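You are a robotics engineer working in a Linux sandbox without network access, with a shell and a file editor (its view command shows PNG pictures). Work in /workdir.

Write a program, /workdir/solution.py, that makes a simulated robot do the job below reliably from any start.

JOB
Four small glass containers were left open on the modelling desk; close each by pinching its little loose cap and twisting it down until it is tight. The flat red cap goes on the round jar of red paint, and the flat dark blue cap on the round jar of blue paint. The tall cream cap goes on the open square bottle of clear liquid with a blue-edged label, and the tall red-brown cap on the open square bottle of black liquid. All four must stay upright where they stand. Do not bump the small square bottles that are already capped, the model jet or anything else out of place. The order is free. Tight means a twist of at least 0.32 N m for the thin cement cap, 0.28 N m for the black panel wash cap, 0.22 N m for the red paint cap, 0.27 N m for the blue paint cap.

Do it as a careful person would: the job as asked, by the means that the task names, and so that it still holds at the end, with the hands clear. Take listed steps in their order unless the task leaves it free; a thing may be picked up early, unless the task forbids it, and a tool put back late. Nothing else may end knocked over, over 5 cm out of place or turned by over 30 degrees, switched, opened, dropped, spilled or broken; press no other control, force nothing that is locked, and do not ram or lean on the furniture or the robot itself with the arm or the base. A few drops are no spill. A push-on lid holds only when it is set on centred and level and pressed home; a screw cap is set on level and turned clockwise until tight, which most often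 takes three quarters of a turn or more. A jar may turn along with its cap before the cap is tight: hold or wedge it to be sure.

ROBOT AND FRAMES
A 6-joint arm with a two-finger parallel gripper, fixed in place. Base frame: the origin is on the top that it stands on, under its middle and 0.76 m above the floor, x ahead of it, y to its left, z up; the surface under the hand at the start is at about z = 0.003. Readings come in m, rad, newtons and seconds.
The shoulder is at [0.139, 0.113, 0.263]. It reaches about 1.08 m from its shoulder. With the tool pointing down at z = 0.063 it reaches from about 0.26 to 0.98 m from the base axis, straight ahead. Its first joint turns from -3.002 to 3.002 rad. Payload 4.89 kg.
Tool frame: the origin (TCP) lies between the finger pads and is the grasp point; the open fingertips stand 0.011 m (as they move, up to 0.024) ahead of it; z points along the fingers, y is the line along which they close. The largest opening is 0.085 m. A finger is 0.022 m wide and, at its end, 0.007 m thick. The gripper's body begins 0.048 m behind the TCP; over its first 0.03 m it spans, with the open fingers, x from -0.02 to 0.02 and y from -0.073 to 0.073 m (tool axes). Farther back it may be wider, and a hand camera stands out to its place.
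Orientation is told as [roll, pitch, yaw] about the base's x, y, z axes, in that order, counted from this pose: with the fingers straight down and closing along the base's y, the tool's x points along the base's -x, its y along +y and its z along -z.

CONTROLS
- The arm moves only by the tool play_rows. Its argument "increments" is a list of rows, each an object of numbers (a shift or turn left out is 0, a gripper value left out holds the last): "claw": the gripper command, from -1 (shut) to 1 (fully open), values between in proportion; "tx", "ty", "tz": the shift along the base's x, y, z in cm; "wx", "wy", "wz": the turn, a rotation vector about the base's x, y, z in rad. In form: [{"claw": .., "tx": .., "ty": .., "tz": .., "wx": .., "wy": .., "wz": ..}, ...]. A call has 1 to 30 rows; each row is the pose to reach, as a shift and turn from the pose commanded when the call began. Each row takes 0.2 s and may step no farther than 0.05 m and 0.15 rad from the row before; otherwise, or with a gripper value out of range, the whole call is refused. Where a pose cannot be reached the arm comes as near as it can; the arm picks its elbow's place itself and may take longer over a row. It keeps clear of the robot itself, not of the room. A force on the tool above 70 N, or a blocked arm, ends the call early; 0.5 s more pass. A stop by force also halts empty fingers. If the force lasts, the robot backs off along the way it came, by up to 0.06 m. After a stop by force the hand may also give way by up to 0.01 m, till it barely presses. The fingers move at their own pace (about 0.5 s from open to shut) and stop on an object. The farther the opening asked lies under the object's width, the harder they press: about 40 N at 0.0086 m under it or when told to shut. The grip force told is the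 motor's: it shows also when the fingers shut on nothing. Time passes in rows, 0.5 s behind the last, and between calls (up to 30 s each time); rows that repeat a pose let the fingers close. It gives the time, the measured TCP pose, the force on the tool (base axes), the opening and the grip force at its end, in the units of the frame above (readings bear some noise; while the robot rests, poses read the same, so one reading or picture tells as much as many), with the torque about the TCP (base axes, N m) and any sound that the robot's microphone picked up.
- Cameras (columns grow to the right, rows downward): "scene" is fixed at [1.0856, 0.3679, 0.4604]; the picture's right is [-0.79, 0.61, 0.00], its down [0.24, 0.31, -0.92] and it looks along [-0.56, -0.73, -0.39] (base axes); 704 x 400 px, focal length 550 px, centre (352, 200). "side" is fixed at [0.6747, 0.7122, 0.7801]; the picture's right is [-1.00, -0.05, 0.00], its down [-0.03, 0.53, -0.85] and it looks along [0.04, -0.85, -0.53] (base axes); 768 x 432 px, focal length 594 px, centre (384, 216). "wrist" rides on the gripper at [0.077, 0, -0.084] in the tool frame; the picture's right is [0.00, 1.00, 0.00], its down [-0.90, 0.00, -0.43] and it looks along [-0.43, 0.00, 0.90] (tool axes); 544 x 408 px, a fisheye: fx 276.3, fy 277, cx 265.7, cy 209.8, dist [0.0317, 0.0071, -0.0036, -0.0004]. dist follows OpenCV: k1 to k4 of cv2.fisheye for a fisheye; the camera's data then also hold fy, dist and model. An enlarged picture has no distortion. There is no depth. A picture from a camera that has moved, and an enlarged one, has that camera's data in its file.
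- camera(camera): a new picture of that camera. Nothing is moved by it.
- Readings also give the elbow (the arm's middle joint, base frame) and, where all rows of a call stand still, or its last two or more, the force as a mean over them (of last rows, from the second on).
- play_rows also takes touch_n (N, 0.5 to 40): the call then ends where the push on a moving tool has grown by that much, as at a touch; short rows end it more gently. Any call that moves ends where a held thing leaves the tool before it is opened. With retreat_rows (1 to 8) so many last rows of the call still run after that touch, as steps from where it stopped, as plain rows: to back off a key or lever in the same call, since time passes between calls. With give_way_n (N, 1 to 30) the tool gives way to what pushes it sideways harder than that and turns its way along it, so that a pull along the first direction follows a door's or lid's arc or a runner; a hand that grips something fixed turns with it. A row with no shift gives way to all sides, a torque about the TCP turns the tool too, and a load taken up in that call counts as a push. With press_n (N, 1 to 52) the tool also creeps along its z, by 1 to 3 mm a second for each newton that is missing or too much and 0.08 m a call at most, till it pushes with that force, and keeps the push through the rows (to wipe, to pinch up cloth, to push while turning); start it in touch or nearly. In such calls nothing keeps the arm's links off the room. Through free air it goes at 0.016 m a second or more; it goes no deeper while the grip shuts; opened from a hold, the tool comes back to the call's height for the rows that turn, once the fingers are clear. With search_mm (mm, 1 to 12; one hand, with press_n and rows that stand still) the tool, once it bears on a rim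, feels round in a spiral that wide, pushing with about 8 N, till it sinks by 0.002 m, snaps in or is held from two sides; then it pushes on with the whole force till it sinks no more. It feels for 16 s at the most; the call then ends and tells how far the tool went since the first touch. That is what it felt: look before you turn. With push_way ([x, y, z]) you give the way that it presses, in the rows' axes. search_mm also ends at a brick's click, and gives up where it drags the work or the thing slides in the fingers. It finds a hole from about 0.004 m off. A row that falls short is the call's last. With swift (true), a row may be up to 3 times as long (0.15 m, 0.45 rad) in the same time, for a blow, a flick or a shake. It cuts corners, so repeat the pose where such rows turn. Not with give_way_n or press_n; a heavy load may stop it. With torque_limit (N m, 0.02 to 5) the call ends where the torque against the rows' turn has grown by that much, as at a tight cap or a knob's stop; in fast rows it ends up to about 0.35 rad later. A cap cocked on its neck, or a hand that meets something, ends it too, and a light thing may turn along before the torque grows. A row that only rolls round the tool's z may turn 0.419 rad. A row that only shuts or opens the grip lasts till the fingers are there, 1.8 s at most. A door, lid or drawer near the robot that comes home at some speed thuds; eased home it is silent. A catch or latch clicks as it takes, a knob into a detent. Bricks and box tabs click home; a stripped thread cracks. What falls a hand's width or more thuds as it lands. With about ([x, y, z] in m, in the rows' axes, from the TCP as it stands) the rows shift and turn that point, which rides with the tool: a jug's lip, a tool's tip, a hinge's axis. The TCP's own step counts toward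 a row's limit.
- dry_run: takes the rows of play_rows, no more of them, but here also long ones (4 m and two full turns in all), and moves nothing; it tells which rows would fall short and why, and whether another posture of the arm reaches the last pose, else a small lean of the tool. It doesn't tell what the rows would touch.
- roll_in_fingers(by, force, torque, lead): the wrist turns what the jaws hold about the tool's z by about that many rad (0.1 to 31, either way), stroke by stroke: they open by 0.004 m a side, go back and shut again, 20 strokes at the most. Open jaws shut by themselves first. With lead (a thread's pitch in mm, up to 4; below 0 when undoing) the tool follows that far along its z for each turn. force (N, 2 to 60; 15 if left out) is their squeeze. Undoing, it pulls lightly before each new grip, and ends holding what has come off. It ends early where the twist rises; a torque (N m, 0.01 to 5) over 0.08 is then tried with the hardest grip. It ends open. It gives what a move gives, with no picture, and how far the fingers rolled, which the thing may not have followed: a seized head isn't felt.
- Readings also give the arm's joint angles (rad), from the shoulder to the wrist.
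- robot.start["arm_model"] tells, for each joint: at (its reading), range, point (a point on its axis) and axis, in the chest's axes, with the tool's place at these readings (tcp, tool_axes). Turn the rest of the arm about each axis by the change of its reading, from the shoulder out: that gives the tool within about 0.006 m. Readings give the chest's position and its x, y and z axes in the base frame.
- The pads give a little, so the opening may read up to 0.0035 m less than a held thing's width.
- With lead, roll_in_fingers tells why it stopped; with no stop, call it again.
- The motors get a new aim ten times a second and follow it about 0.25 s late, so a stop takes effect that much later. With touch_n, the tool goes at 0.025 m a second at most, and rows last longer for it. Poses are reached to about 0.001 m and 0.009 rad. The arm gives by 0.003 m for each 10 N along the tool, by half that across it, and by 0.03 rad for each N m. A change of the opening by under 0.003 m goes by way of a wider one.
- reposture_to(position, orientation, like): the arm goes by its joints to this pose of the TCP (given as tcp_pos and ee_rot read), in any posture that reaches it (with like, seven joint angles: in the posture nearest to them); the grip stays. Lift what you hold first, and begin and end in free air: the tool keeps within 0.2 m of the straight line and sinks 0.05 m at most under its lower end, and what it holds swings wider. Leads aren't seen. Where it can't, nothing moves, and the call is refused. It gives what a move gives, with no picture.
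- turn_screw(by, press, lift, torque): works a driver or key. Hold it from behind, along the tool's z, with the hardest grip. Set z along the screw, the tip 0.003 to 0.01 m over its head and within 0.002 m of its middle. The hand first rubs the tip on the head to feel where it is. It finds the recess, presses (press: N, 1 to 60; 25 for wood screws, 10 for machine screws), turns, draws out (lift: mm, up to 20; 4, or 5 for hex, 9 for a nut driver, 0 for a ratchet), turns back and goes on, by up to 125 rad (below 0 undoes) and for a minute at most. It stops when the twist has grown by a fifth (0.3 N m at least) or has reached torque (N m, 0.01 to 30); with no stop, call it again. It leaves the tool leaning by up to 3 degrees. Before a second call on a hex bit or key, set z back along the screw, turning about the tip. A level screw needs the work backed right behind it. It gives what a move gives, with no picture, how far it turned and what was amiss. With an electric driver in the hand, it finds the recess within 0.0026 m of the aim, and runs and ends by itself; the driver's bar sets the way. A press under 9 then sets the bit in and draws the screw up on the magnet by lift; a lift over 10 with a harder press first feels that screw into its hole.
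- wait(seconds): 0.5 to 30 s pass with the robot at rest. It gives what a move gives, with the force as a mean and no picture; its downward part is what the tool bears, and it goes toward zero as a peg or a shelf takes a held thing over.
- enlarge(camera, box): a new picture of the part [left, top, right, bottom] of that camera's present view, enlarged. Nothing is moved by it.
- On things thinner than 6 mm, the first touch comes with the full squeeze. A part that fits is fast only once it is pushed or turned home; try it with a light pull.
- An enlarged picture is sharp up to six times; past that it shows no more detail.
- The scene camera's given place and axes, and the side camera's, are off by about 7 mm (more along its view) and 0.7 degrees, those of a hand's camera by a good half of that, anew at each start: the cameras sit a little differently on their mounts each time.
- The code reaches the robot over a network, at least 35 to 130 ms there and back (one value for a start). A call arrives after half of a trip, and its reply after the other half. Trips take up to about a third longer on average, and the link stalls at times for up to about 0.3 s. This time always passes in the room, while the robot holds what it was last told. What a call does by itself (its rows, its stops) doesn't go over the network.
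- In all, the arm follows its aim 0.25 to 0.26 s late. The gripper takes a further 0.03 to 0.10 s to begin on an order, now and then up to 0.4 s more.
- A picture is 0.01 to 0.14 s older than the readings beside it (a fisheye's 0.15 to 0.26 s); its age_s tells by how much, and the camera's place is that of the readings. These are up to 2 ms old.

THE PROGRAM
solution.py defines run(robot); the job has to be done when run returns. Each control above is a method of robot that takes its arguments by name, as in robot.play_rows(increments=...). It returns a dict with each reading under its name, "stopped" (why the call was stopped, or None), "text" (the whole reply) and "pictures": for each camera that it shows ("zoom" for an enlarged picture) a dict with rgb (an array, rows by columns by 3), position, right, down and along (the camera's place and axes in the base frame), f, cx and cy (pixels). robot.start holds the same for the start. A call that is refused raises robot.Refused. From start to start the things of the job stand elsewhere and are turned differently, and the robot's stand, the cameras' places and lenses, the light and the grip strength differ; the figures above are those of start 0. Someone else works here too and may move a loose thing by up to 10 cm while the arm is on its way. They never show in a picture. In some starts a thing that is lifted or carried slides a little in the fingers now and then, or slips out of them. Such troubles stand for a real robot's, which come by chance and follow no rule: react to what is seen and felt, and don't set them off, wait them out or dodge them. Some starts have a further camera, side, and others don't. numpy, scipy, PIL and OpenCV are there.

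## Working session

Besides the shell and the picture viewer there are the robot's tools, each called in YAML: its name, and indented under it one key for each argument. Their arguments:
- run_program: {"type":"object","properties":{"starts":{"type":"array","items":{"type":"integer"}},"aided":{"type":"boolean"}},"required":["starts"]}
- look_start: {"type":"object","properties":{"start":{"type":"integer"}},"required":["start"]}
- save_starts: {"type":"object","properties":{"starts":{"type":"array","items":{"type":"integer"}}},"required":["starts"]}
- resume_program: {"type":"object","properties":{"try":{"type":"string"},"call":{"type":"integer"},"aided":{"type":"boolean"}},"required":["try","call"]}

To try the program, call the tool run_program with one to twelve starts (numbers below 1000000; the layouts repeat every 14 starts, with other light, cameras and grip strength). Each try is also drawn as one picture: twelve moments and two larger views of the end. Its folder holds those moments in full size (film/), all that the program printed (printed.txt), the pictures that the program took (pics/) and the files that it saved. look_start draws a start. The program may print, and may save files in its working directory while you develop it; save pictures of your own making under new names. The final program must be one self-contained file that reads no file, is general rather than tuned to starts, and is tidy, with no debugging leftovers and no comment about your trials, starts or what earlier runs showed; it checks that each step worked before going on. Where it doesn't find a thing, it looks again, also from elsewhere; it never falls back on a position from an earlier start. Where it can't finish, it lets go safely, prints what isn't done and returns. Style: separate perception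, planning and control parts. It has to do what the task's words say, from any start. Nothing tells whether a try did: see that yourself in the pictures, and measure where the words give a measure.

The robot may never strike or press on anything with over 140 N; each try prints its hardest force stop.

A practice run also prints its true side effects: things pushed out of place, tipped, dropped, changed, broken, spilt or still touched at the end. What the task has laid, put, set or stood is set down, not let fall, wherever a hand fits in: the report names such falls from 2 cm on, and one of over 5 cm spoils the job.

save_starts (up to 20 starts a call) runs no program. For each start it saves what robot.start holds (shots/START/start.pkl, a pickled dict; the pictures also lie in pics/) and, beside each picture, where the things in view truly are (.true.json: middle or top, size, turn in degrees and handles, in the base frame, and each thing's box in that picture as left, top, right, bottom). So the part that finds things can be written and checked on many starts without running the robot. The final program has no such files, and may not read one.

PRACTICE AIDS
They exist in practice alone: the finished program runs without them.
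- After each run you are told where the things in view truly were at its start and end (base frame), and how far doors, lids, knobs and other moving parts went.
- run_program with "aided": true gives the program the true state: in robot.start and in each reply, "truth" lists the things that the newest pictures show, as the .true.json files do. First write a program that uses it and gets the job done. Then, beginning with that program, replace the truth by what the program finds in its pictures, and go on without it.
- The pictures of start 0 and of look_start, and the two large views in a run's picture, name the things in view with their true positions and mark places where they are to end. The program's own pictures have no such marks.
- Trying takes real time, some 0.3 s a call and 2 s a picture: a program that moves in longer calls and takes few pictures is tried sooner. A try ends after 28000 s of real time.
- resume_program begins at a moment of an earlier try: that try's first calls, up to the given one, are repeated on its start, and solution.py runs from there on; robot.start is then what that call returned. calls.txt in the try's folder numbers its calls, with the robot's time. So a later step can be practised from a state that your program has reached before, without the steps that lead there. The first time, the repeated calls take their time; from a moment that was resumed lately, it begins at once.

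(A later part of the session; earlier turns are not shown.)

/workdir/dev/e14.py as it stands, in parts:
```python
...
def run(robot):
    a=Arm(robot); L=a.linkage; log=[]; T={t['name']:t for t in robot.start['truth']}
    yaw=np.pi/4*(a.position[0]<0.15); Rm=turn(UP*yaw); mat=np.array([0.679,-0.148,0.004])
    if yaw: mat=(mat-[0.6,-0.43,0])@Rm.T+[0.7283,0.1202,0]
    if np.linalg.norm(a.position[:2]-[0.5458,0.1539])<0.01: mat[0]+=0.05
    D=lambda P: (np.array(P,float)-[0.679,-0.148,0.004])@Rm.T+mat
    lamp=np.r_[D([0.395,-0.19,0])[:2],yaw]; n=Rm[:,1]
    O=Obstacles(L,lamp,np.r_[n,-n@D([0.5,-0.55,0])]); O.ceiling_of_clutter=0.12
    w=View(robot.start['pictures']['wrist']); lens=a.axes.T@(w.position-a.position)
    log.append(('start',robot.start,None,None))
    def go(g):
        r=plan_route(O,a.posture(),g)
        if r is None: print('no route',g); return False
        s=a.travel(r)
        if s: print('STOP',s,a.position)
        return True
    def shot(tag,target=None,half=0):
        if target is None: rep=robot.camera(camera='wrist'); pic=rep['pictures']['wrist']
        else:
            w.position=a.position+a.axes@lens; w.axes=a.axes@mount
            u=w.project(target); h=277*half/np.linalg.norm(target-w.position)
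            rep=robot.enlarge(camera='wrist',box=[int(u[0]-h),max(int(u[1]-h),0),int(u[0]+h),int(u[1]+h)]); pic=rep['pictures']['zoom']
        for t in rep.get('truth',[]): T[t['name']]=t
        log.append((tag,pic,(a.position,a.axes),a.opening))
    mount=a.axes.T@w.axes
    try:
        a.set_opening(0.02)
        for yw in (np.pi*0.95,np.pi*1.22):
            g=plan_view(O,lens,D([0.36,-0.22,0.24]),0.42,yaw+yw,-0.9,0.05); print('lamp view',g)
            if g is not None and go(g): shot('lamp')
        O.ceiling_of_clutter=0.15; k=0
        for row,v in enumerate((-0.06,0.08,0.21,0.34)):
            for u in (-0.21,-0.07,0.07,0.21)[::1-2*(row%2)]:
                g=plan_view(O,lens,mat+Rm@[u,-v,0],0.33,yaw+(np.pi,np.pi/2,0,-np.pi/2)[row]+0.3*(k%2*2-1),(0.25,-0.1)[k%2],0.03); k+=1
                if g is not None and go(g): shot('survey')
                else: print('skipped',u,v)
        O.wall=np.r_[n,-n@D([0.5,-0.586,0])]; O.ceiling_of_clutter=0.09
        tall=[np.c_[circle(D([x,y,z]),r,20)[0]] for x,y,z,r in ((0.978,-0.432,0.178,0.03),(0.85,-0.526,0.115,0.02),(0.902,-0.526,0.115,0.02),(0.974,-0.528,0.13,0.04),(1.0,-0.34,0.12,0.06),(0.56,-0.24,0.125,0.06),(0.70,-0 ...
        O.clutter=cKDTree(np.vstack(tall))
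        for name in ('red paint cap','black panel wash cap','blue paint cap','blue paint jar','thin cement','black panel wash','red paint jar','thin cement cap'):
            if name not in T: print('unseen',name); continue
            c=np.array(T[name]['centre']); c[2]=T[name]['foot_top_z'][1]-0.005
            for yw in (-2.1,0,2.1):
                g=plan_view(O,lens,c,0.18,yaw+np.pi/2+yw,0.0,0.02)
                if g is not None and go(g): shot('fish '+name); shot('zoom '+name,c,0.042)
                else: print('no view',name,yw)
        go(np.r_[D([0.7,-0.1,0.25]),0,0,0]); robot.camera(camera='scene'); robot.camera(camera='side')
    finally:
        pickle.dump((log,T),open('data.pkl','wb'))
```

View /workdir/tmp/a.png

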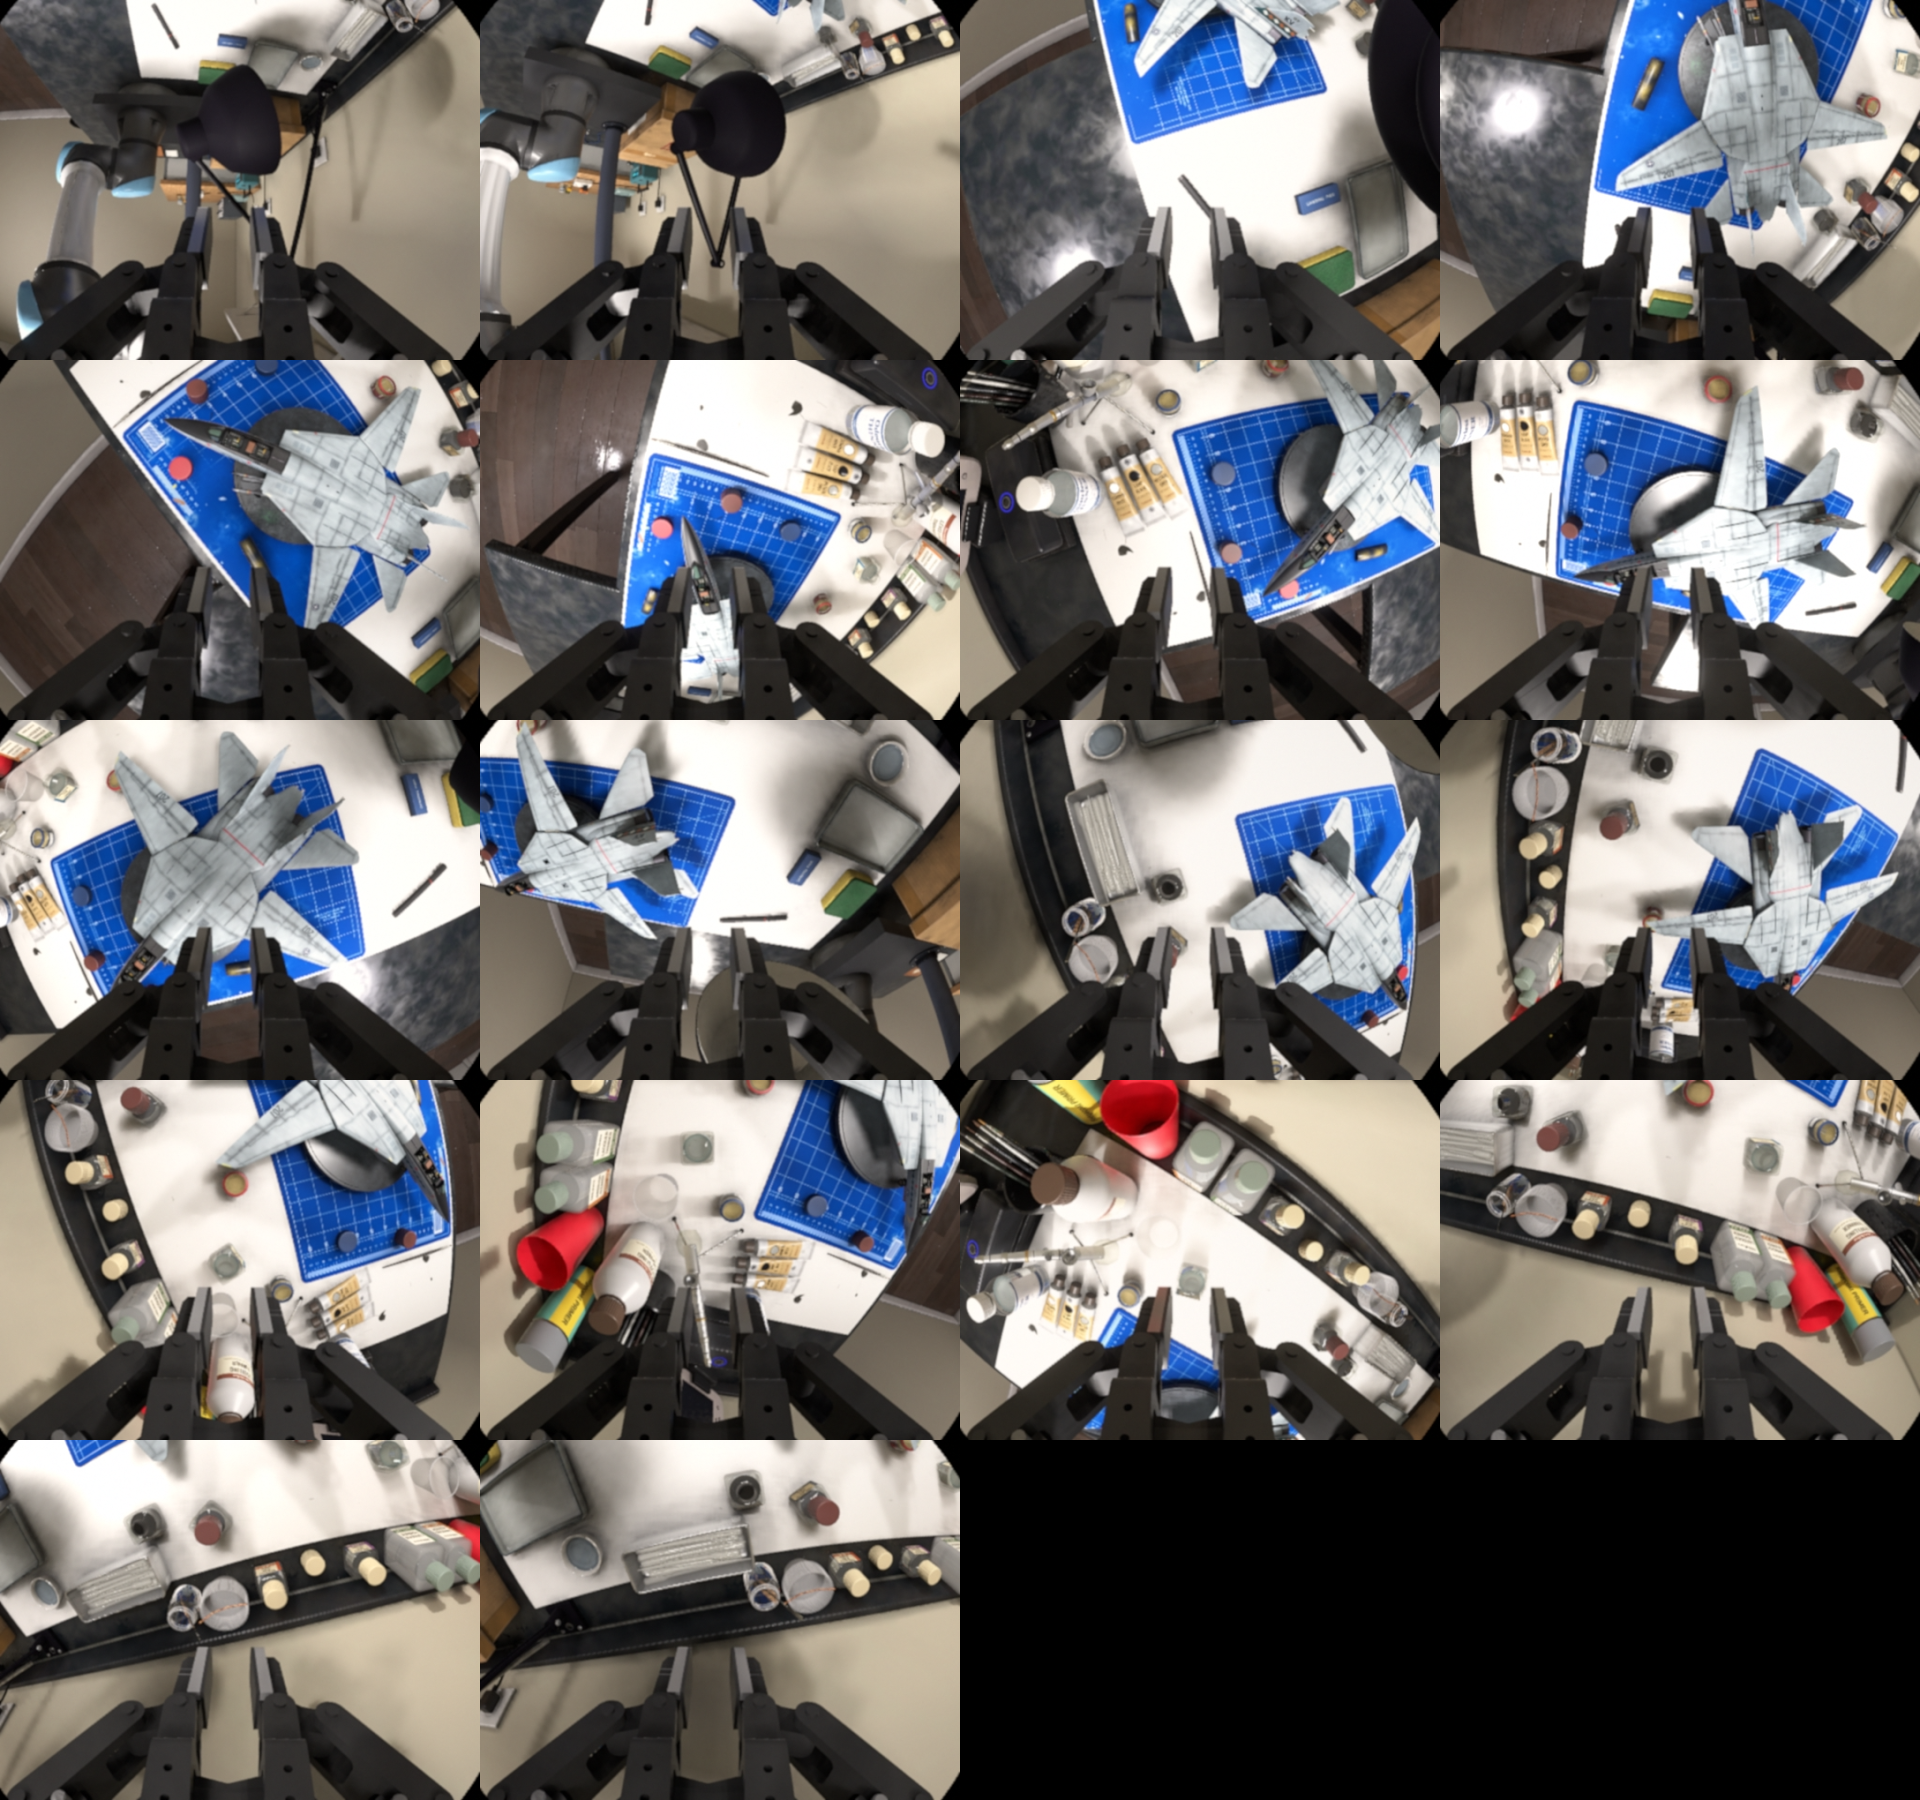

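View /workdir/tmp/b.png

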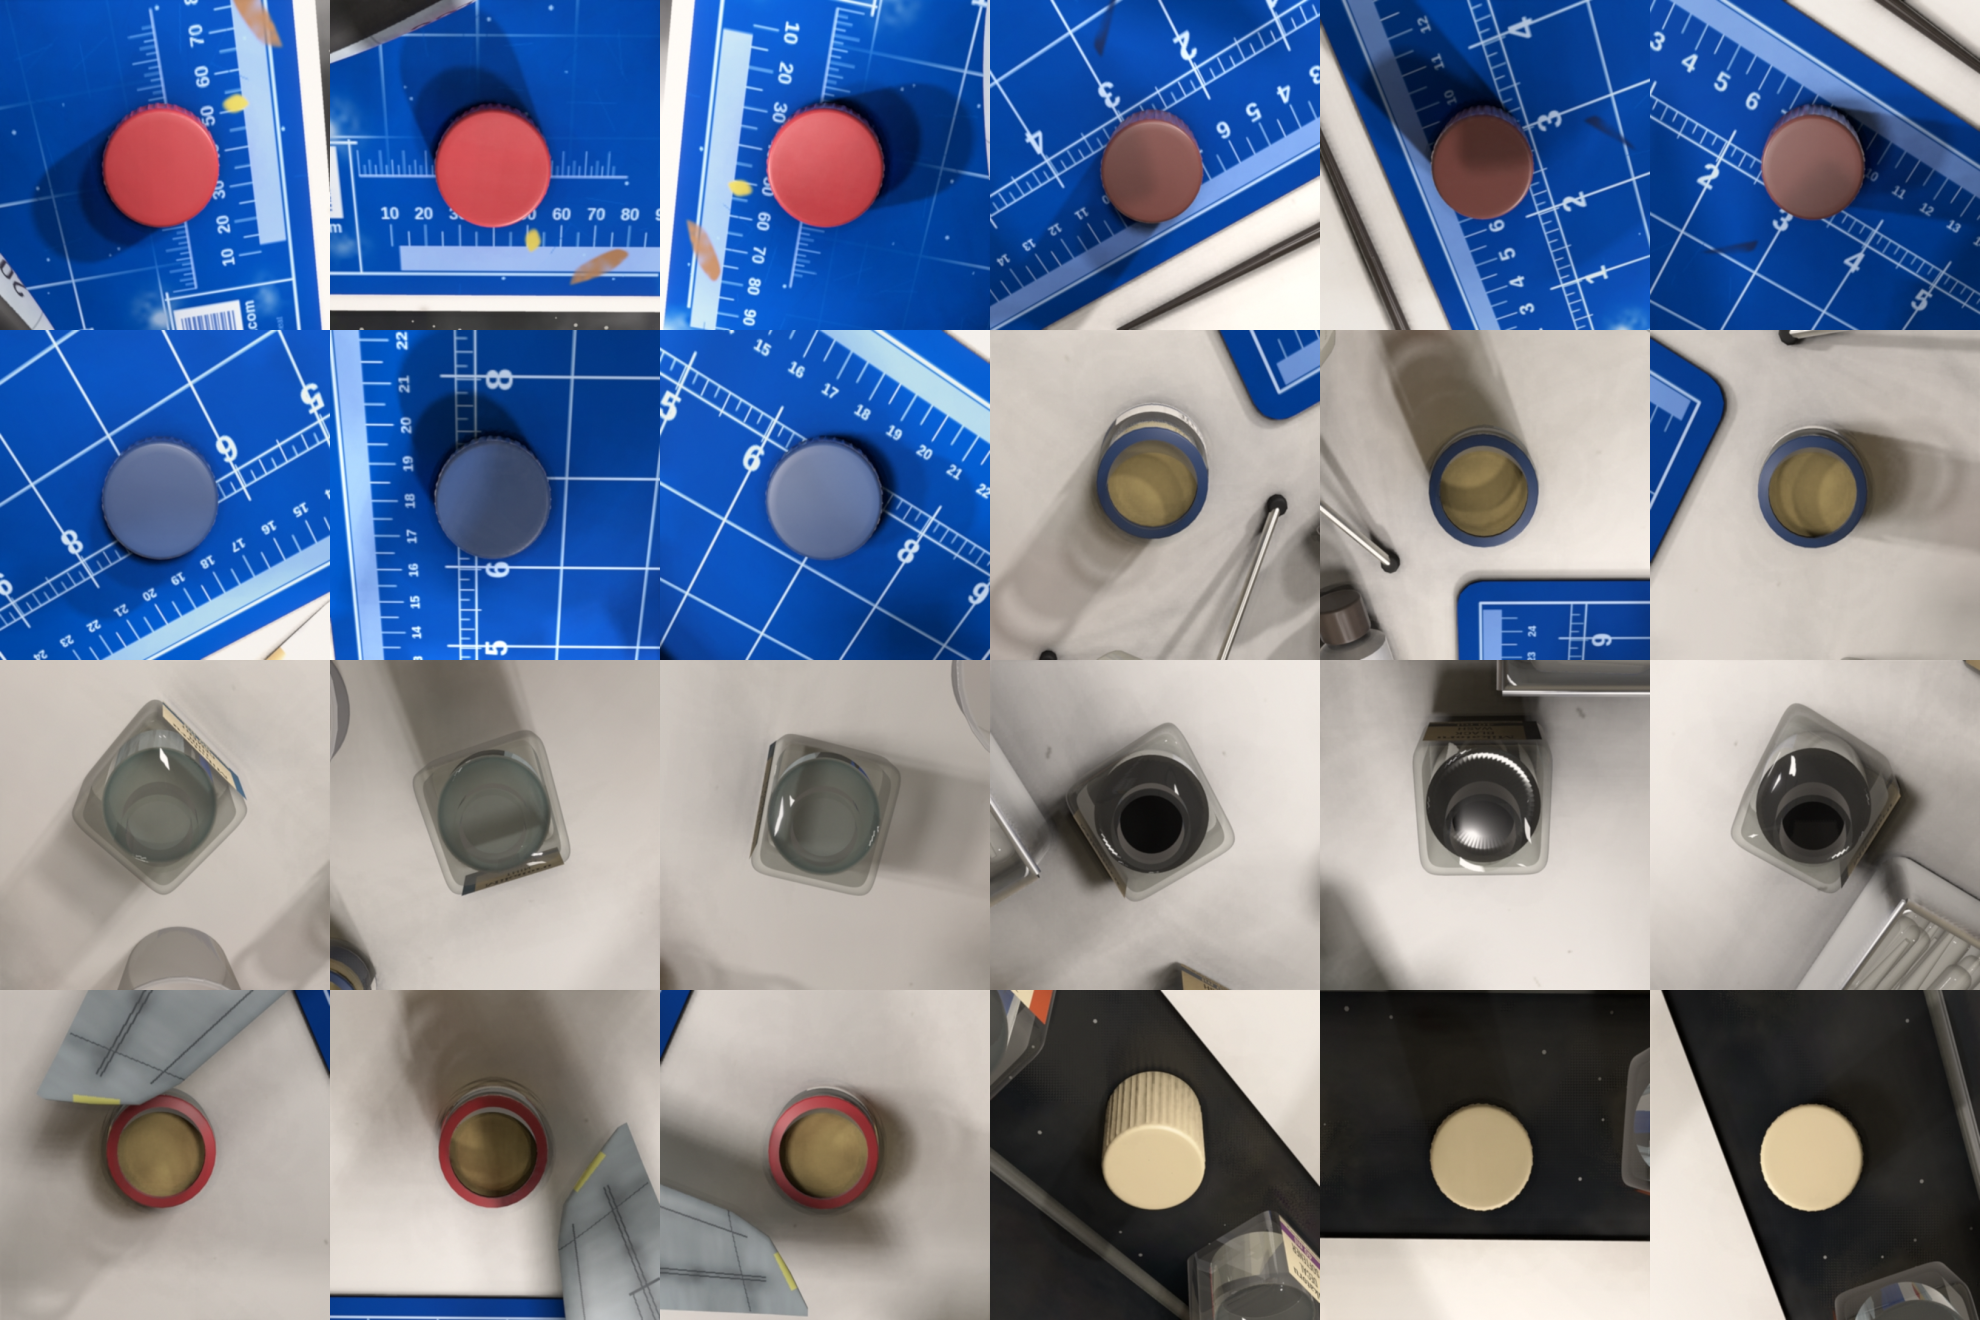

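```bash
cd /workdir && python - <<'E'
s=open('dev/e14.py').read()
s=s.replace("for yw in (-2.1,0,2.1):","for yw in (-2.35,-0.78,0.78,2.35):").replace("c,0.18,yaw","c,0.2,yaw").replace("shot('fish '+name); shot('zoom '+name,c,0.042)","shot('zoom '+name,c,0.08)")
s=s.replace("print('lamp view',g)","pass")
s=s.replace("log.append((tag,pic,(a.position,a.axes),a.opening))","log.append((tag,pic,(a.position,a.axes),a.opening,{t['name']:t['centre'] for t in rep.get('truth',[])}))").replace("log.append(('start',robot.start,None,None))","log.append(('start',robot.start,None,None,None))")
open('dev/e15.py','w').write(s)
E
cat parts/p0* parts/p1* parts/p2* parts/p6* parts/p7* dev/e15.py > solution.py
```

```text
(no output)
```

run_program:
  starts: [0,1,2,3,4,5,6]
  aided: true

```text
start 0: the program ran to its end; ended at 257 s after 119 calls; force stops 0; side effects: none; picture: runs/018_start0/film.png
truly, at the start (base frame, m): black panel wash middle [0.828, -0.458, 0.028], turned -56.0 degrees; thin cement middle [0.811, -0.384, 0.028], turned 128.0 degrees; red paint jar middle [0.694, -0.382, 0.024], turned 23.0 degrees; blue paint jar middle [0.89, -0.33, 0.024], turned 180.0 degrees; grey panel wash middle [0.6, -0.43, 0.028], turned -150.0 degrees; desk lamp shade middle [0.395, -0.19, 0.283], turned to 0.0 degrees (shut 0.0, open 45.0); port tailplane middle [0.519, -0.177, 0.061], turned to 0.0 degrees (shut 0.0, open 16.0); port wing middle [0.567, -0.087, 0.072], turned -138.0 degrees; model jet middle [0.686, -0.159, 0.075], turned -150.0 degrees; port wheel middle [0.613, -0.144, 0.035], turned -150.0 degrees; starboard tailplane middle [0.589, -0.296, 0.061], turned to 0.0 degrees (shut 0.0, open 16.0); starboard wing middle [0.69, -0.298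, 0.072], turned 18.0 degrees; turntable plate middle [0.697, -0.162, 0.02], turned to -0.0 degrees (shut 0.0, open 360.0); cockpit canopy middle [0.64, -0.044, 0.012], turned 172.0 degrees; work mat middle [0.679, -0.148, 0.004], turned 180.0 degrees; missile pylon middle [0.72, -0.105, 0.031], turned -136.0 degrees
truly, at the end (base frame, m): black panel wash middle [0.828, -0.458, 0.028], turned -56.0 degrees; thin cement middle [0.811, -0.384, 0.028], turned 128.0 degrees; red paint jar middle [0.694, -0.382, 0.024], turned 23.0 degrees; blue paint jar middle [0.89, -0.33, 0.024], turned 180.0 degrees; grey panel wash middle [0.6, -0.43, 0.028], turned -150.0 degrees; model jet middle [0.686, -0.159, 0.075], turned -150.0 degrees; port wing middle [0.567, -0.087, 0.072], turned -138.0 degrees; missile pylon middle [0.72, -0.105, 0.031], turned -136.0 degrees; port wheel middle [0.613, -0.144, 0.035], turned -150.0 degrees; turntable plate middle [0.697, -0.162, 0.02], turned to -0.0 degrees (shut 0.0, open 360.0); paint turntable middle [0.697, -0.162, 0.009], turned -180.0 degrees; cockpit canopy middle [0.64, -0.044, 0.012], turned 172.0 degrees; work mat middle [0.679, -0.148, 0.004], turned 180.0 degrees; starboard wing middle [0.69, -0.298, 0.072], turned 18.0 degrees; red paint cap middle [0.8, -0.04, 0.012], turned 180.0 degrees; port tailplane middle [0.519, -0.177, 0.061], turned to 0.0 degrees (shut 0.0, open 16.0)
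truly, parts that move: desk lamp shade turns from 0 (shut) to 45 (open) degrees: 0 at the start, 0 to 0 on the way, 0 at the end; port tailplane turns from 0 (shut) to 16 (open) degrees: 0 at the start, 0 to 0 on the way, 0 at the end; starboard tailplane turns from 0 (shut) to 16 (open) degrees: 0 at the start, 0 to 0 on the way, 0 at the end; turntable plate turns from 0 (shut) to 360 (open) degrees: -0 at the start, -0 to -0 on the way, -0 at the end; port wing spar turns from 48 (shut) to 0 (open) degrees: 0 at the start, 0 to 0 on the way, 0 at the end; airbrush trigger slides from 0 (shut) to 3 (open) mm: -0 at the start, -0 to -0 on the way, -0 at the end; starboard wing spar turns from 48 (shut) to 0 (open) degrees: 0 at the start, 0 to 0 on the way, 0 at the end

start 1: the program ran to its end; ended at 264 s after 119 calls; force stops 0; side effects: none; picture: runs/018_start1/film.png
truly, at the start (base frame, m): black panel wash middle [0.772, -0.445, 0.028], turned -167.0 degrees; thin cement middle [0.698, -0.439, 0.028], turned -98.0 degrees; red paint jar middle [0.66, -0.354, 0.024], turned 23.0 degrees; blue paint jar middle [0.834, -0.456, 0.024], turned -48.0 degrees; grey panel wash middle [0.6, -0.43, 0.028], turned -150.0 degrees; pipette middle [0.442, -0.469, 0.036], turned -92.0 degrees; pipette middle [0.449, -0.461, 0.036], turned -90.0 degrees; pipette middle [0.449, -0.443, 0.031], turned 107.0 degrees; pipette middle [0.444, -0.444, 0.039], turned 135.0 degrees; pipette middle [0.453, -0.481, 0.033], turned -89.0 degrees; pipette middle [0.445, -0.45, 0.027], turned -93.0 degrees; pipette middle [0.444, -0.472, 0.029], turned -96.0 degrees; pipette middle [0.45, -0.466, 0.027], turned -91.0 degrees; pipette middle [0.442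, -0.487, 0.029], turned -97.0 degrees; paint stirrer middle [0.536, -0.528, 0.056], turned 180.0 degrees; pipette middle [0.444, -0.457, 0.026], turned -93.0 degrees
truly, at the end (base frame, m): black panel wash middle [0.772, -0.445, 0.028], turned -167.0 degrees; thin cement middle [0.698, -0.439, 0.028], turned -98.0 degrees; red paint jar middle [0.66, -0.354, 0.024], turned 23.0 degrees; blue paint jar middle [0.834, -0.456, 0.024], turned -48.0 degrees; grey panel wash middle [0.6, -0.43, 0.028], turned -150.0 degrees; model jet middle [0.686, -0.159, 0.075], turned -150.0 degrees; port wing middle [0.567, -0.087, 0.072], turned -138.0 degrees; missile pylon middle [0.72, -0.105, 0.031], turned -136.0 degrees; port wheel middle [0.613, -0.144, 0.035], turned -150.0 degrees; turntable plate middle [0.697, -0.162, 0.02], turned to -0.0 degrees (shut 0.0, open 360.0); paint turntable middle [0.697, -0.162, 0.009], turned -180.0 degrees; cockpit canopy middle [0.64, -0.044, 0.012], turned 172.0 degrees; work mat middle [0.679, -0.148, 0.004], turned 180.0 degrees; starboard wing middle [0.69, -0.298, 0.072], turned 18.0 degrees; red paint cap middle [0.8, -0.04, 0.012], turned 180.0 degrees; port tailplane middle [0.519, -0.177, 0.061], turned to 0.0 degrees (shut 0.0, open 16.0)
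truly, parts that move: desk lamp shade turns from 0 (shut) to 45 (open) degrees: 0 at the start, 0 to 0 on the way, 0 at the end; port tailplane turns from 0 (shut) to 16 (open) degrees: 0 at the start, 0 to 0 on the way, 0 at the end; starboard tailplane turns from 0 (shut) to 16 (open) degrees: 0 at the start, 0 to 0 on the way, 0 at the end; turntable plate turns from 0 (shut) to 360 (open) degrees: -0 at the start, -0 to -0 on the way, -0 at the end; port wing spar turns from 48 (shut) to 0 (open) degrees: 0 at the start, 0 to 0 on the way, 0 at the end; airbrush trigger slides from 0 (shut) to 3 (open) mm: -0 at the start, -0 to -0 on the way, -0 at the end; starboard wing spar turns from 48 (shut) to 0 (open) degrees: 0 at the start, 0 to 0 on the way, 0 at the end

start 2: the program ran to its end; ended at 258 s after 119 calls; force stops 0; side effects: none; picture: runs/018_start2/film.png
truly, at the start (base frame, m): black panel wash middle [0.735, -0.45, 0.028], turned -29.0 degrees; thin cement middle [0.831, -0.459, 0.028], turned 71.0 degrees; red paint jar middle [0.782, -0.384, 0.024], turned 73.0 degrees; blue paint jar middle [0.89, -0.33, 0.024], turned 180.0 degrees; grey panel wash middle [0.6, -0.43, 0.028], turned -150.0 degrees; port wing middle [0.567, -0.087, 0.072], turned -138.0 degrees; cockpit canopy middle [0.64, -0.044, 0.012], turned 172.0 degrees; missile pylon middle [0.72, -0.105, 0.031], turned -136.0 degrees; red paint cap middle [0.8, -0.04, 0.012], turned 180.0 degrees; port wheel middle [0.613, -0.144, 0.035], turned -150.0 degrees; desk lamp shade middle [0.395, -0.19, 0.283], turned to 0.0 degrees (shut 0.0, open 45.0); model jet middle [0.686, -0.159, 0.075], turned -150.0 degrees; port tailplane middle [0.519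, -0.177, 0.061], turned to 0.0 degrees (shut 0.0, open 16.0); work mat middle [0.679, -0.148, 0.004], turned 180.0 degrees; turntable plate middle [0.697, -0.162, 0.02], turned to -0.0 degrees (shut 0.0, open 360.0); paint turntable middle [0.697, -0.162, 0.009], turned -180.0 degrees
truly, at the end (base frame, m): black panel wash middle [0.735, -0.45, 0.028], turned -29.0 degrees; thin cement middle [0.831, -0.459, 0.028], turned 71.0 degrees; red paint jar middle [0.782, -0.384, 0.024], turned 73.0 degrees; blue paint jar middle [0.89, -0.33, 0.024], turned 180.0 degrees; grey panel wash middle [0.6, -0.43, 0.028], turned -150.0 degrees; model jet middle [0.686, -0.159, 0.075], turned -150.0 degrees; port wing middle [0.567, -0.087, 0.072], turned -138.0 degrees; missile pylon middle [0.72, -0.105, 0.031], turned -136.0 degrees; port wheel middle [0.613, -0.144, 0.035], turned -150.0 degrees; turntable plate middle [0.697, -0.162, 0.02], turned to -0.0 degrees (shut 0.0, open 360.0); paint turntable middle [0.697, -0.162, 0.009], turned -180.0 degrees; cockpit canopy middle [0.64, -0.044, 0.012], turned 172.0 degrees; work mat middle [0.679, -0.148, 0.004], turned 180.0 degrees; starboard wing middle [0.69, -0.298, 0.072], turned 18.0 degrees; red paint cap middle [0.8, -0.04, 0.012], turned 180.0 degrees; port tailplane middle [0.519, -0.177, 0.061], turned to 0.0 degrees (shut 0.0, open 16.0)
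truly, parts that move: desk lamp shade turns from 0 (shut) to 45 (open) degrees: 0 at the start, 0 to 0 on the way, 0 at the end; port tailplane turns from 0 (shut) to 16 (open) degrees: 0 at the start, 0 to 0 on the way, 0 at the end; turntable plate turns from 0 (shut) to 360 (open) degrees: -0 at the start, -0 to -0 on the way, -0 at the end; starboard tailplane turns from 0 (shut) to 16 (open) degrees: 0 at the start, 0 to 0 on the way, 0 at the end; port wing spar turns from 48 (shut) to 0 (open) degrees: 0 at the start, 0 to 0 on the way, 0 at the end; airbrush trigger slides from 0 (shut) to 3 (open) mm: -0 at the start, -0 to -0 on the way, -0 at the end; starboard wing spar turns from 48 (shut) to 0 (open) degrees: 0 at the start, 0 to 0 on the way, 0 at the end

start 3: the program ran to its end; ended at 257 s after 119 calls; force stops 0; side effects: none; picture: runs/018_start3/film.png
truly, at the start (base frame, m): black panel wash middle [0.785, -0.346, 0.028], turned -176.0 degrees; thin cement middle [0.828, -0.405, 0.028], turned 58.0 degrees; red paint jar middle [0.758, -0.451, 0.024], turned -13.0 degrees; blue paint jar middle [0.939, -0.112, 0.024], turned 7.0 degrees; grey panel wash middle [0.6, -0.43, 0.028], turned -150.0 degrees; desk lamp arm middle [0.204, -0.402, 0.309], turned to 0.0 degrees (shut 0.0, open 75.0); desk lamp shade middle [0.395, -0.19, 0.283], turned to 0.0 degrees (shut 0.0, open 45.0); pipette middle [0.444, -0.444, 0.039], turned 135.0 degrees; paint dish middle [0.3, -0.43, 0.013], turned 180.0 degrees; parts tray middle [0.245, -0.33, 0.012], turned 180.0 degrees; pipette middle [0.449, -0.461, 0.036], turned -90.0 degrees; pipette middle [0.444, -0.457, 0.026], turned -93.0 degrees; sanding block middle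 [0.315, -0.225, 0.011], turned -90.0 degrees; pipette middle [0.453, -0.481, 0.033], turned -89.0 degrees; pipette middle [0.449, -0.443, 0.031], turned 107.0 degrees; pipette middle [0.439, -0.462, 0.019], turned -92.0 degrees
truly, at the end (base frame, m): black panel wash middle [0.785, -0.346, 0.028], turned -176.0 degrees; thin cement middle [0.828, -0.405, 0.028], turned 58.0 degrees; red paint jar middle [0.758, -0.451, 0.024], turned -13.0 degrees; blue paint jar middle [0.939, -0.112, 0.024], turned 7.0 degrees; grey panel wash middle [0.6, -0.43, 0.028], turned -150.0 degrees; model jet middle [0.686, -0.159, 0.075], turned -150.0 degrees; port wing middle [0.567, -0.087, 0.072], turned -138.0 degrees; missile pylon middle [0.72, -0.105, 0.031], turned -136.0 degrees; port wheel middle [0.613, -0.144, 0.035], turned -150.0 degrees; turntable plate middle [0.697, -0.162, 0.02], turned to -0.0 degrees (shut 0.0, open 360.0); paint turntable middle [0.697, -0.162, 0.009], turned -180.0 degrees; work mat middle [0.679, -0.148, 0.004], turned 180.0 degrees; cockpit canopy middle [0.64, -0.044, 0.012], turned 172.0 degrees; starboard wing middle [0.69, -0.298, 0.072], turned 18.0 degrees; red paint cap middle [0.8, -0.04, 0.012], turned 180.0 degrees; port tailplane middle [0.519, -0.177, 0.061], turned to 0.0 degrees (shut 0.0, open 16.0)
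truly, parts that move: desk lamp arm turns from 0 (shut) to 75 (open) degrees: 0 at the start, 0 to 0 on the way, 0 at the end; desk lamp shade turns from 0 (shut) to 45 (open) degrees: 0 at the start, 0 to 0 on the way, 0 at the end; starboard tailplane turns from 0 (shut) to 16 (open) degrees: 0 at the start, 0 to 0 on the way, 0 at the end; port tailplane turns from 0 (shut) to 16 (open) degrees: 0 at the start, 0 to 0 on the way, 0 at the end; turntable plate turns from 0 (shut) to 360 (open) degrees: -0 at the start, -0 to -0 on the way, -0 at the end; port wing spar turns from 48 (shut) to 0 (open) degrees: 0 at the start, 0 to 0 on the way, 0 at the end; airbrush trigger slides from 0 (shut) to 3 (open) mm: -0 at the start, -0 to -0 on the way, -0 at the end; starboard wing spar turns from 48 (shut) to 0 (open) degrees: 0 at the start, 0 to 0 on the way, 0 at the end

start 4: the program ran to its end; ended at 261 s after 120 calls; force stops 0; side effects: none; picture: runs/018_start4/film.png
truly, at the start (base frame, m): black panel wash middle [0.677, -0.354, 0.028], turned -159.0 degrees; thin cement middle [0.818, -0.352, 0.028], turned -160.0 degrees; red paint jar middle [0.767, -0.444, 0.024], turned 127.0 degrees; blue paint jar middle [0.838, -0.427, 0.024], turned 170.0 degrees; grey panel wash middle [0.65, -0.43, 0.028], turned -150.0 degrees; port wing middle [0.617, -0.087, 0.072], turned -138.0 degrees; desk lamp shade middle [0.445, -0.19, 0.283], turned to 0.0 degrees (shut 0.0, open 45.0); cockpit canopy middle [0.69, -0.044, 0.012], turned 172.0 degrees; masking marker middle [0.393, -0.073, 0.009], turned -180.0 degrees; port tailplane middle [0.569, -0.177, 0.061], turned to 0.0 degrees (shut 0.0, open 16.0); port wheel middle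 [0.663, -0.144, 0.035], turned -150.0 degrees; lid middle [0.343, -0.092, 0.009], turned 179.0 degrees; missile pylon middle [0.77, -0.105, 0.031], turned -136.0 degrees; model jet middle [0.736, -0.159, 0.075], turned -150.0 degrees
truly, at the end (base frame, m): black panel wash middle [0.677, -0.354, 0.028], turned -159.0 degrees; thin cement middle [0.818, -0.352, 0.028], turned -160.0 degrees; red paint jar middle [0.767, -0.444, 0.024], turned 127.0 degrees; blue paint jar middle [0.838, -0.427, 0.024], turned 170.0 degrees; grey panel wash middle [0.65, -0.43, 0.028], turned -150.0 degrees; model jet middle [0.736, -0.159, 0.075], turned -150.0 degrees; port wing middle [0.617, -0.087, 0.072], turned -138.0 degrees; missile pylon middle [0.77, -0.105, 0.031], turned -136.0 degrees; port wheel middle [0.663, -0.144, 0.035], turned -150.0 degrees; turntable plate middle [0.747, -0.162, 0.02], turned to -0.0 degrees (shut 0.0, open 360.0); paint turntable middle [0.747, -0.162, 0.009], turned -180.0 degrees; cockpit canopy middle [0.69, -0.044, 0.012], turned 172.0 degrees; work mat middle [0.729, -0.148, 0.004], turned 180.0 degrees; starboard wing middle [0.74, -0.298, 0.072], turned 18.0 degrees; red paint cap middle [0.85, -0.04, 0.012], turned 180.0 degrees; port tailplane middle [0.569, -0.177, 0.061], turned to 0.0 degrees (shut 0.0, open 16.0)
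truly, parts that move: desk lamp shade turns from 0 (shut) to 45 (open) degrees: 0 at the start, 0 to 0 on the way, 0 at the end; port tailplane turns from 0 (shut) to 16 (open) degrees: 0 at the start, 0 to 0 on the way, 0 at the end; starboard tailplane turns from 0 (shut) to 16 (open) degrees: 0 at the start, 0 to 0 on the way, 0 at the end; turntable plate turns from 0 (shut) to 360 (open) degrees: -0 at the start, -0 to -0 on the way, -0 at the end; port wing spar turns from 48 (shut) to 0 (open) degrees: 0 at the start, 0 to 0 on the way, 0 at the end; airbrush trigger slides from 0 (shut) to 3 (open) mm: -0 at the start, -0 to -0 on the way, -0 at the end; starboard wing spar turns from 48 (shut) to 0 (open) degrees: 0 at the start, 0 to 0 on the way, 0 at the end

start 5: the program ran to its end; ended at 257 s after 119 calls; force stops 0; side effects: none; picture: runs/018_start5/film.png
truly, at the start (base frame, m): black panel wash middle [0.523, -0.403, 0.028], turned 1.0 degrees; thin cement middle [0.83, -0.393, 0.028], turned -163.0 degrees; red paint jar middle [0.733, -0.351, 0.024], turned 38.0 degrees; blue paint jar middle [0.89, -0.33, 0.024], turned 180.0 degrees; grey panel wash middle [0.6, -0.43, 0.028], turned -150.0 degrees; desk lamp arm middle [0.204, -0.402, 0.309], turned to 0.0 degrees (shut 0.0, open 75.0); desk lamp shade middle [0.395, -0.19, 0.283], turned to 0.0 degrees (shut 0.0, open 45.0); paint dish middle [0.3, -0.43, 0.013], turned 180.0 degrees; parts tray middle [0.245, -0.33, 0.012], turned 180.0 degrees; desk lamp plug middle [0.04, -0.574, 0.155], turned 180.0 degrees; pipette middle [0.444, -0.444, 0.039], turned 135.0 degrees; pipette middle [0.448, -0.461, 0.036], turned -90.0 degrees; pipette middle [0.444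, -0.457, 0.026], turned -93.0 degrees; pipette middle [0.442, -0.487, 0.029], turned -97.0 degrees; pipette middle [0.453, -0.482, 0.033], turned -89.0 degrees; pipette middle [0.441, -0.478, 0.024], turned -93.0 degrees
truly, at the end (base frame, m): black panel wash middle [0.523, -0.403, 0.028], turned 1.0 degrees; thin cement middle [0.83, -0.393, 0.028], turned -163.0 degrees; red paint jar middle [0.733, -0.351, 0.024], turned 38.0 degrees; blue paint jar middle [0.89, -0.33, 0.024], turned 180.0 degrees; grey panel wash middle [0.6, -0.43, 0.028], turned -150.0 degrees; model jet middle [0.686, -0.16, 0.075], turned -150.0 degrees; port wing middle [0.567, -0.087, 0.072], turned -138.0 degrees; missile pylon middle [0.72, -0.105, 0.031], turned -136.0 degrees; port wheel middle [0.613, -0.144, 0.035], turned -150.0 degrees; turntable plate middle [0.697, -0.162, 0.02], turned to -0.0 degrees (shut 0.0, open 360.0); cockpit canopy middle [0.64, -0.045, 0.012], turned 172.0 degrees; work mat middle [0.679, -0.148, 0.004], turned 180.0 degrees; starboard wing middle [0.69, -0.299, 0.072], turned 18.0 degrees; red paint cap middle [0.8, -0.04, 0.012], turned 180.0 degrees; port tailplane middle [0.519, -0.177, 0.061], turned to 0.0 degrees (shut 0.0, open 16.0); black panel wash cap middle [0.87, -0.12, 0.018], turned 180.0 degrees
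truly, parts that move: desk lamp arm turns from 0 (shut) to 75 (open) degrees: 0 at the start, 0 to 0 on the way, 0 at the end; desk lamp shade turns from 0 (shut) to 45 (open) degrees: 0 at the start, 0 to 0 on the way, 0 at the end; port tailplane turns from 0 (shut) to 16 (open) degrees: 0 at the start, 0 to 0 on the way, 0 at the end; starboard tailplane turns from 0 (shut) to 16 (open) degrees: 0 at the start, 0 to 0 on the way, 0 at the end; turntable plate turns from 0 (shut) to 360 (open) degrees: -0 at the start, -0 to -0 on the way, -0 at the end; port wing spar turns from 48 (shut) to 0 (open) degrees: 0 at the start, 0 to 0 on the way, 0 at the end; airbrush trigger slides from 0 (shut) to 3 (open) mm: -0 at the start, -0 to -0 on the way, -0 at the end; starboard wing spar turns from 48 (shut) to 0 (open) degrees: 0 at the start, 0 to 0 on the way, 0 at the end

start 6: the program ran to its end; ended at 253 s after 119 calls; force stops 0; side effects: none; picture: runs/018_start6/film.png
truly, at the start (base frame, m): black panel wash middle [0.723, -0.425, 0.028], turned -47.0 degrees; thin cement middle [0.826, -0.404, 0.028], turned 42.0 degrees; red paint jar middle [0.668, -0.357, 0.024], turned 99.0 degrees; blue paint jar middle [0.883, -0.356, 0.024], turned -91.0 degrees; grey panel wash middle [0.6, -0.43, 0.028], turned -150.0 degrees; red paint cap middle [0.8, -0.04, 0.012], turned 180.0 degrees; cockpit canopy middle [0.64, -0.044, 0.012], turned 172.0 degrees; missile pylon middle [0.72, -0.105, 0.031], turned -136.0 degrees; fine brush middle [0.915, -0.078, 0.006], turned 179.0 degrees; port wing middle [0.567, -0.087, 0.072], turned -138.0 degrees; black panel wash cap middle [0.87, -0.12, 0.018], turned 180.0 degrees; work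 mat middle [0.679, -0.148, 0.004], turned 180.0 degrees; turntable plate middle [0.697, -0.162, 0.02], turned to -0.0 degrees (shut 0.0, open 360.0); port wheel middle [0.613, -0.144, 0.035], turned -150.0 degrees; paint turntable middle [0.697, -0.162, 0.009], turned -180.0 degrees; model jet middle [0.686, -0.159, 0.075], turned -150.0 degrees
truly, at the end (base frame, m): black panel wash middle [0.723, -0.425, 0.028], turned -47.0 degrees; thin cement middle [0.826, -0.404, 0.028], turned 42.0 degrees; red paint jar middle [0.668, -0.357, 0.024], turned 99.0 degrees; blue paint jar middle [0.883, -0.356, 0.024], turned -91.0 degrees; grey panel wash middle [0.6, -0.43, 0.028], turned -150.0 degrees; model jet middle [0.686, -0.159, 0.075], turned -150.0 degrees; port wing middle [0.567, -0.087, 0.072], turned -138.0 degrees; missile pylon middle [0.72, -0.105, 0.031], turned -136.0 degrees; port wheel middle [0.613, -0.144, 0.035], turned -150.0 degrees; turntable plate middle [0.697, -0.162, 0.02], turned to -0.0 degrees (shut 0.0, open 360.0); cockpit canopy middle [0.64, -0.044, 0.012], turned 172.0 degrees; work mat middle [0.679, -0.148, 0.004], turned 180.0 degrees; starboard wing middle [0.69, -0.298, 0.072], turned 18.0 degrees; red paint cap middle [0.8, -0.04, 0.012], turned 180.0 degrees; port tailplane middle [0.519, -0.177, 0.061], turned to 0.0 degrees (shut 0.0, open 16.0); black panel wash cap middle [0.87, -0.12, 0.018], turned 180.0 degrees
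truly, parts that move: turntable plate turns from 0 (shut) to 360 (open) degrees: -0 at the start, -0 to -0 on the way, -0 at the end; desk lamp shade turns from 0 (shut) to 45 (open) degrees: 0 at the start, 0 to 0 on the way, 0 at the end; port tailplane turns from 0 (shut) to 16 (open) degrees: 0 at the start, 0 to 0 on the way, 0 at the end; starboard tailplane turns from 0 (shut) to 16 (open) degrees: 0 at the start, 0 to 0 on the way, 0 at the end; port wing spar turns from 48 (shut) to 0 (open) degrees: 0 at the start, 0 to 0 on the way, 0 at the end; airbrush trigger slides from 0 (shut) to 3 (open) mm: -0 at the start, -0 to -0 on the way, -0 at the end; starboard wing spar turns from 48 (shut) to 0 (open) degrees: 0 at the start, 0 to 0 on the way, 0 at the end
```

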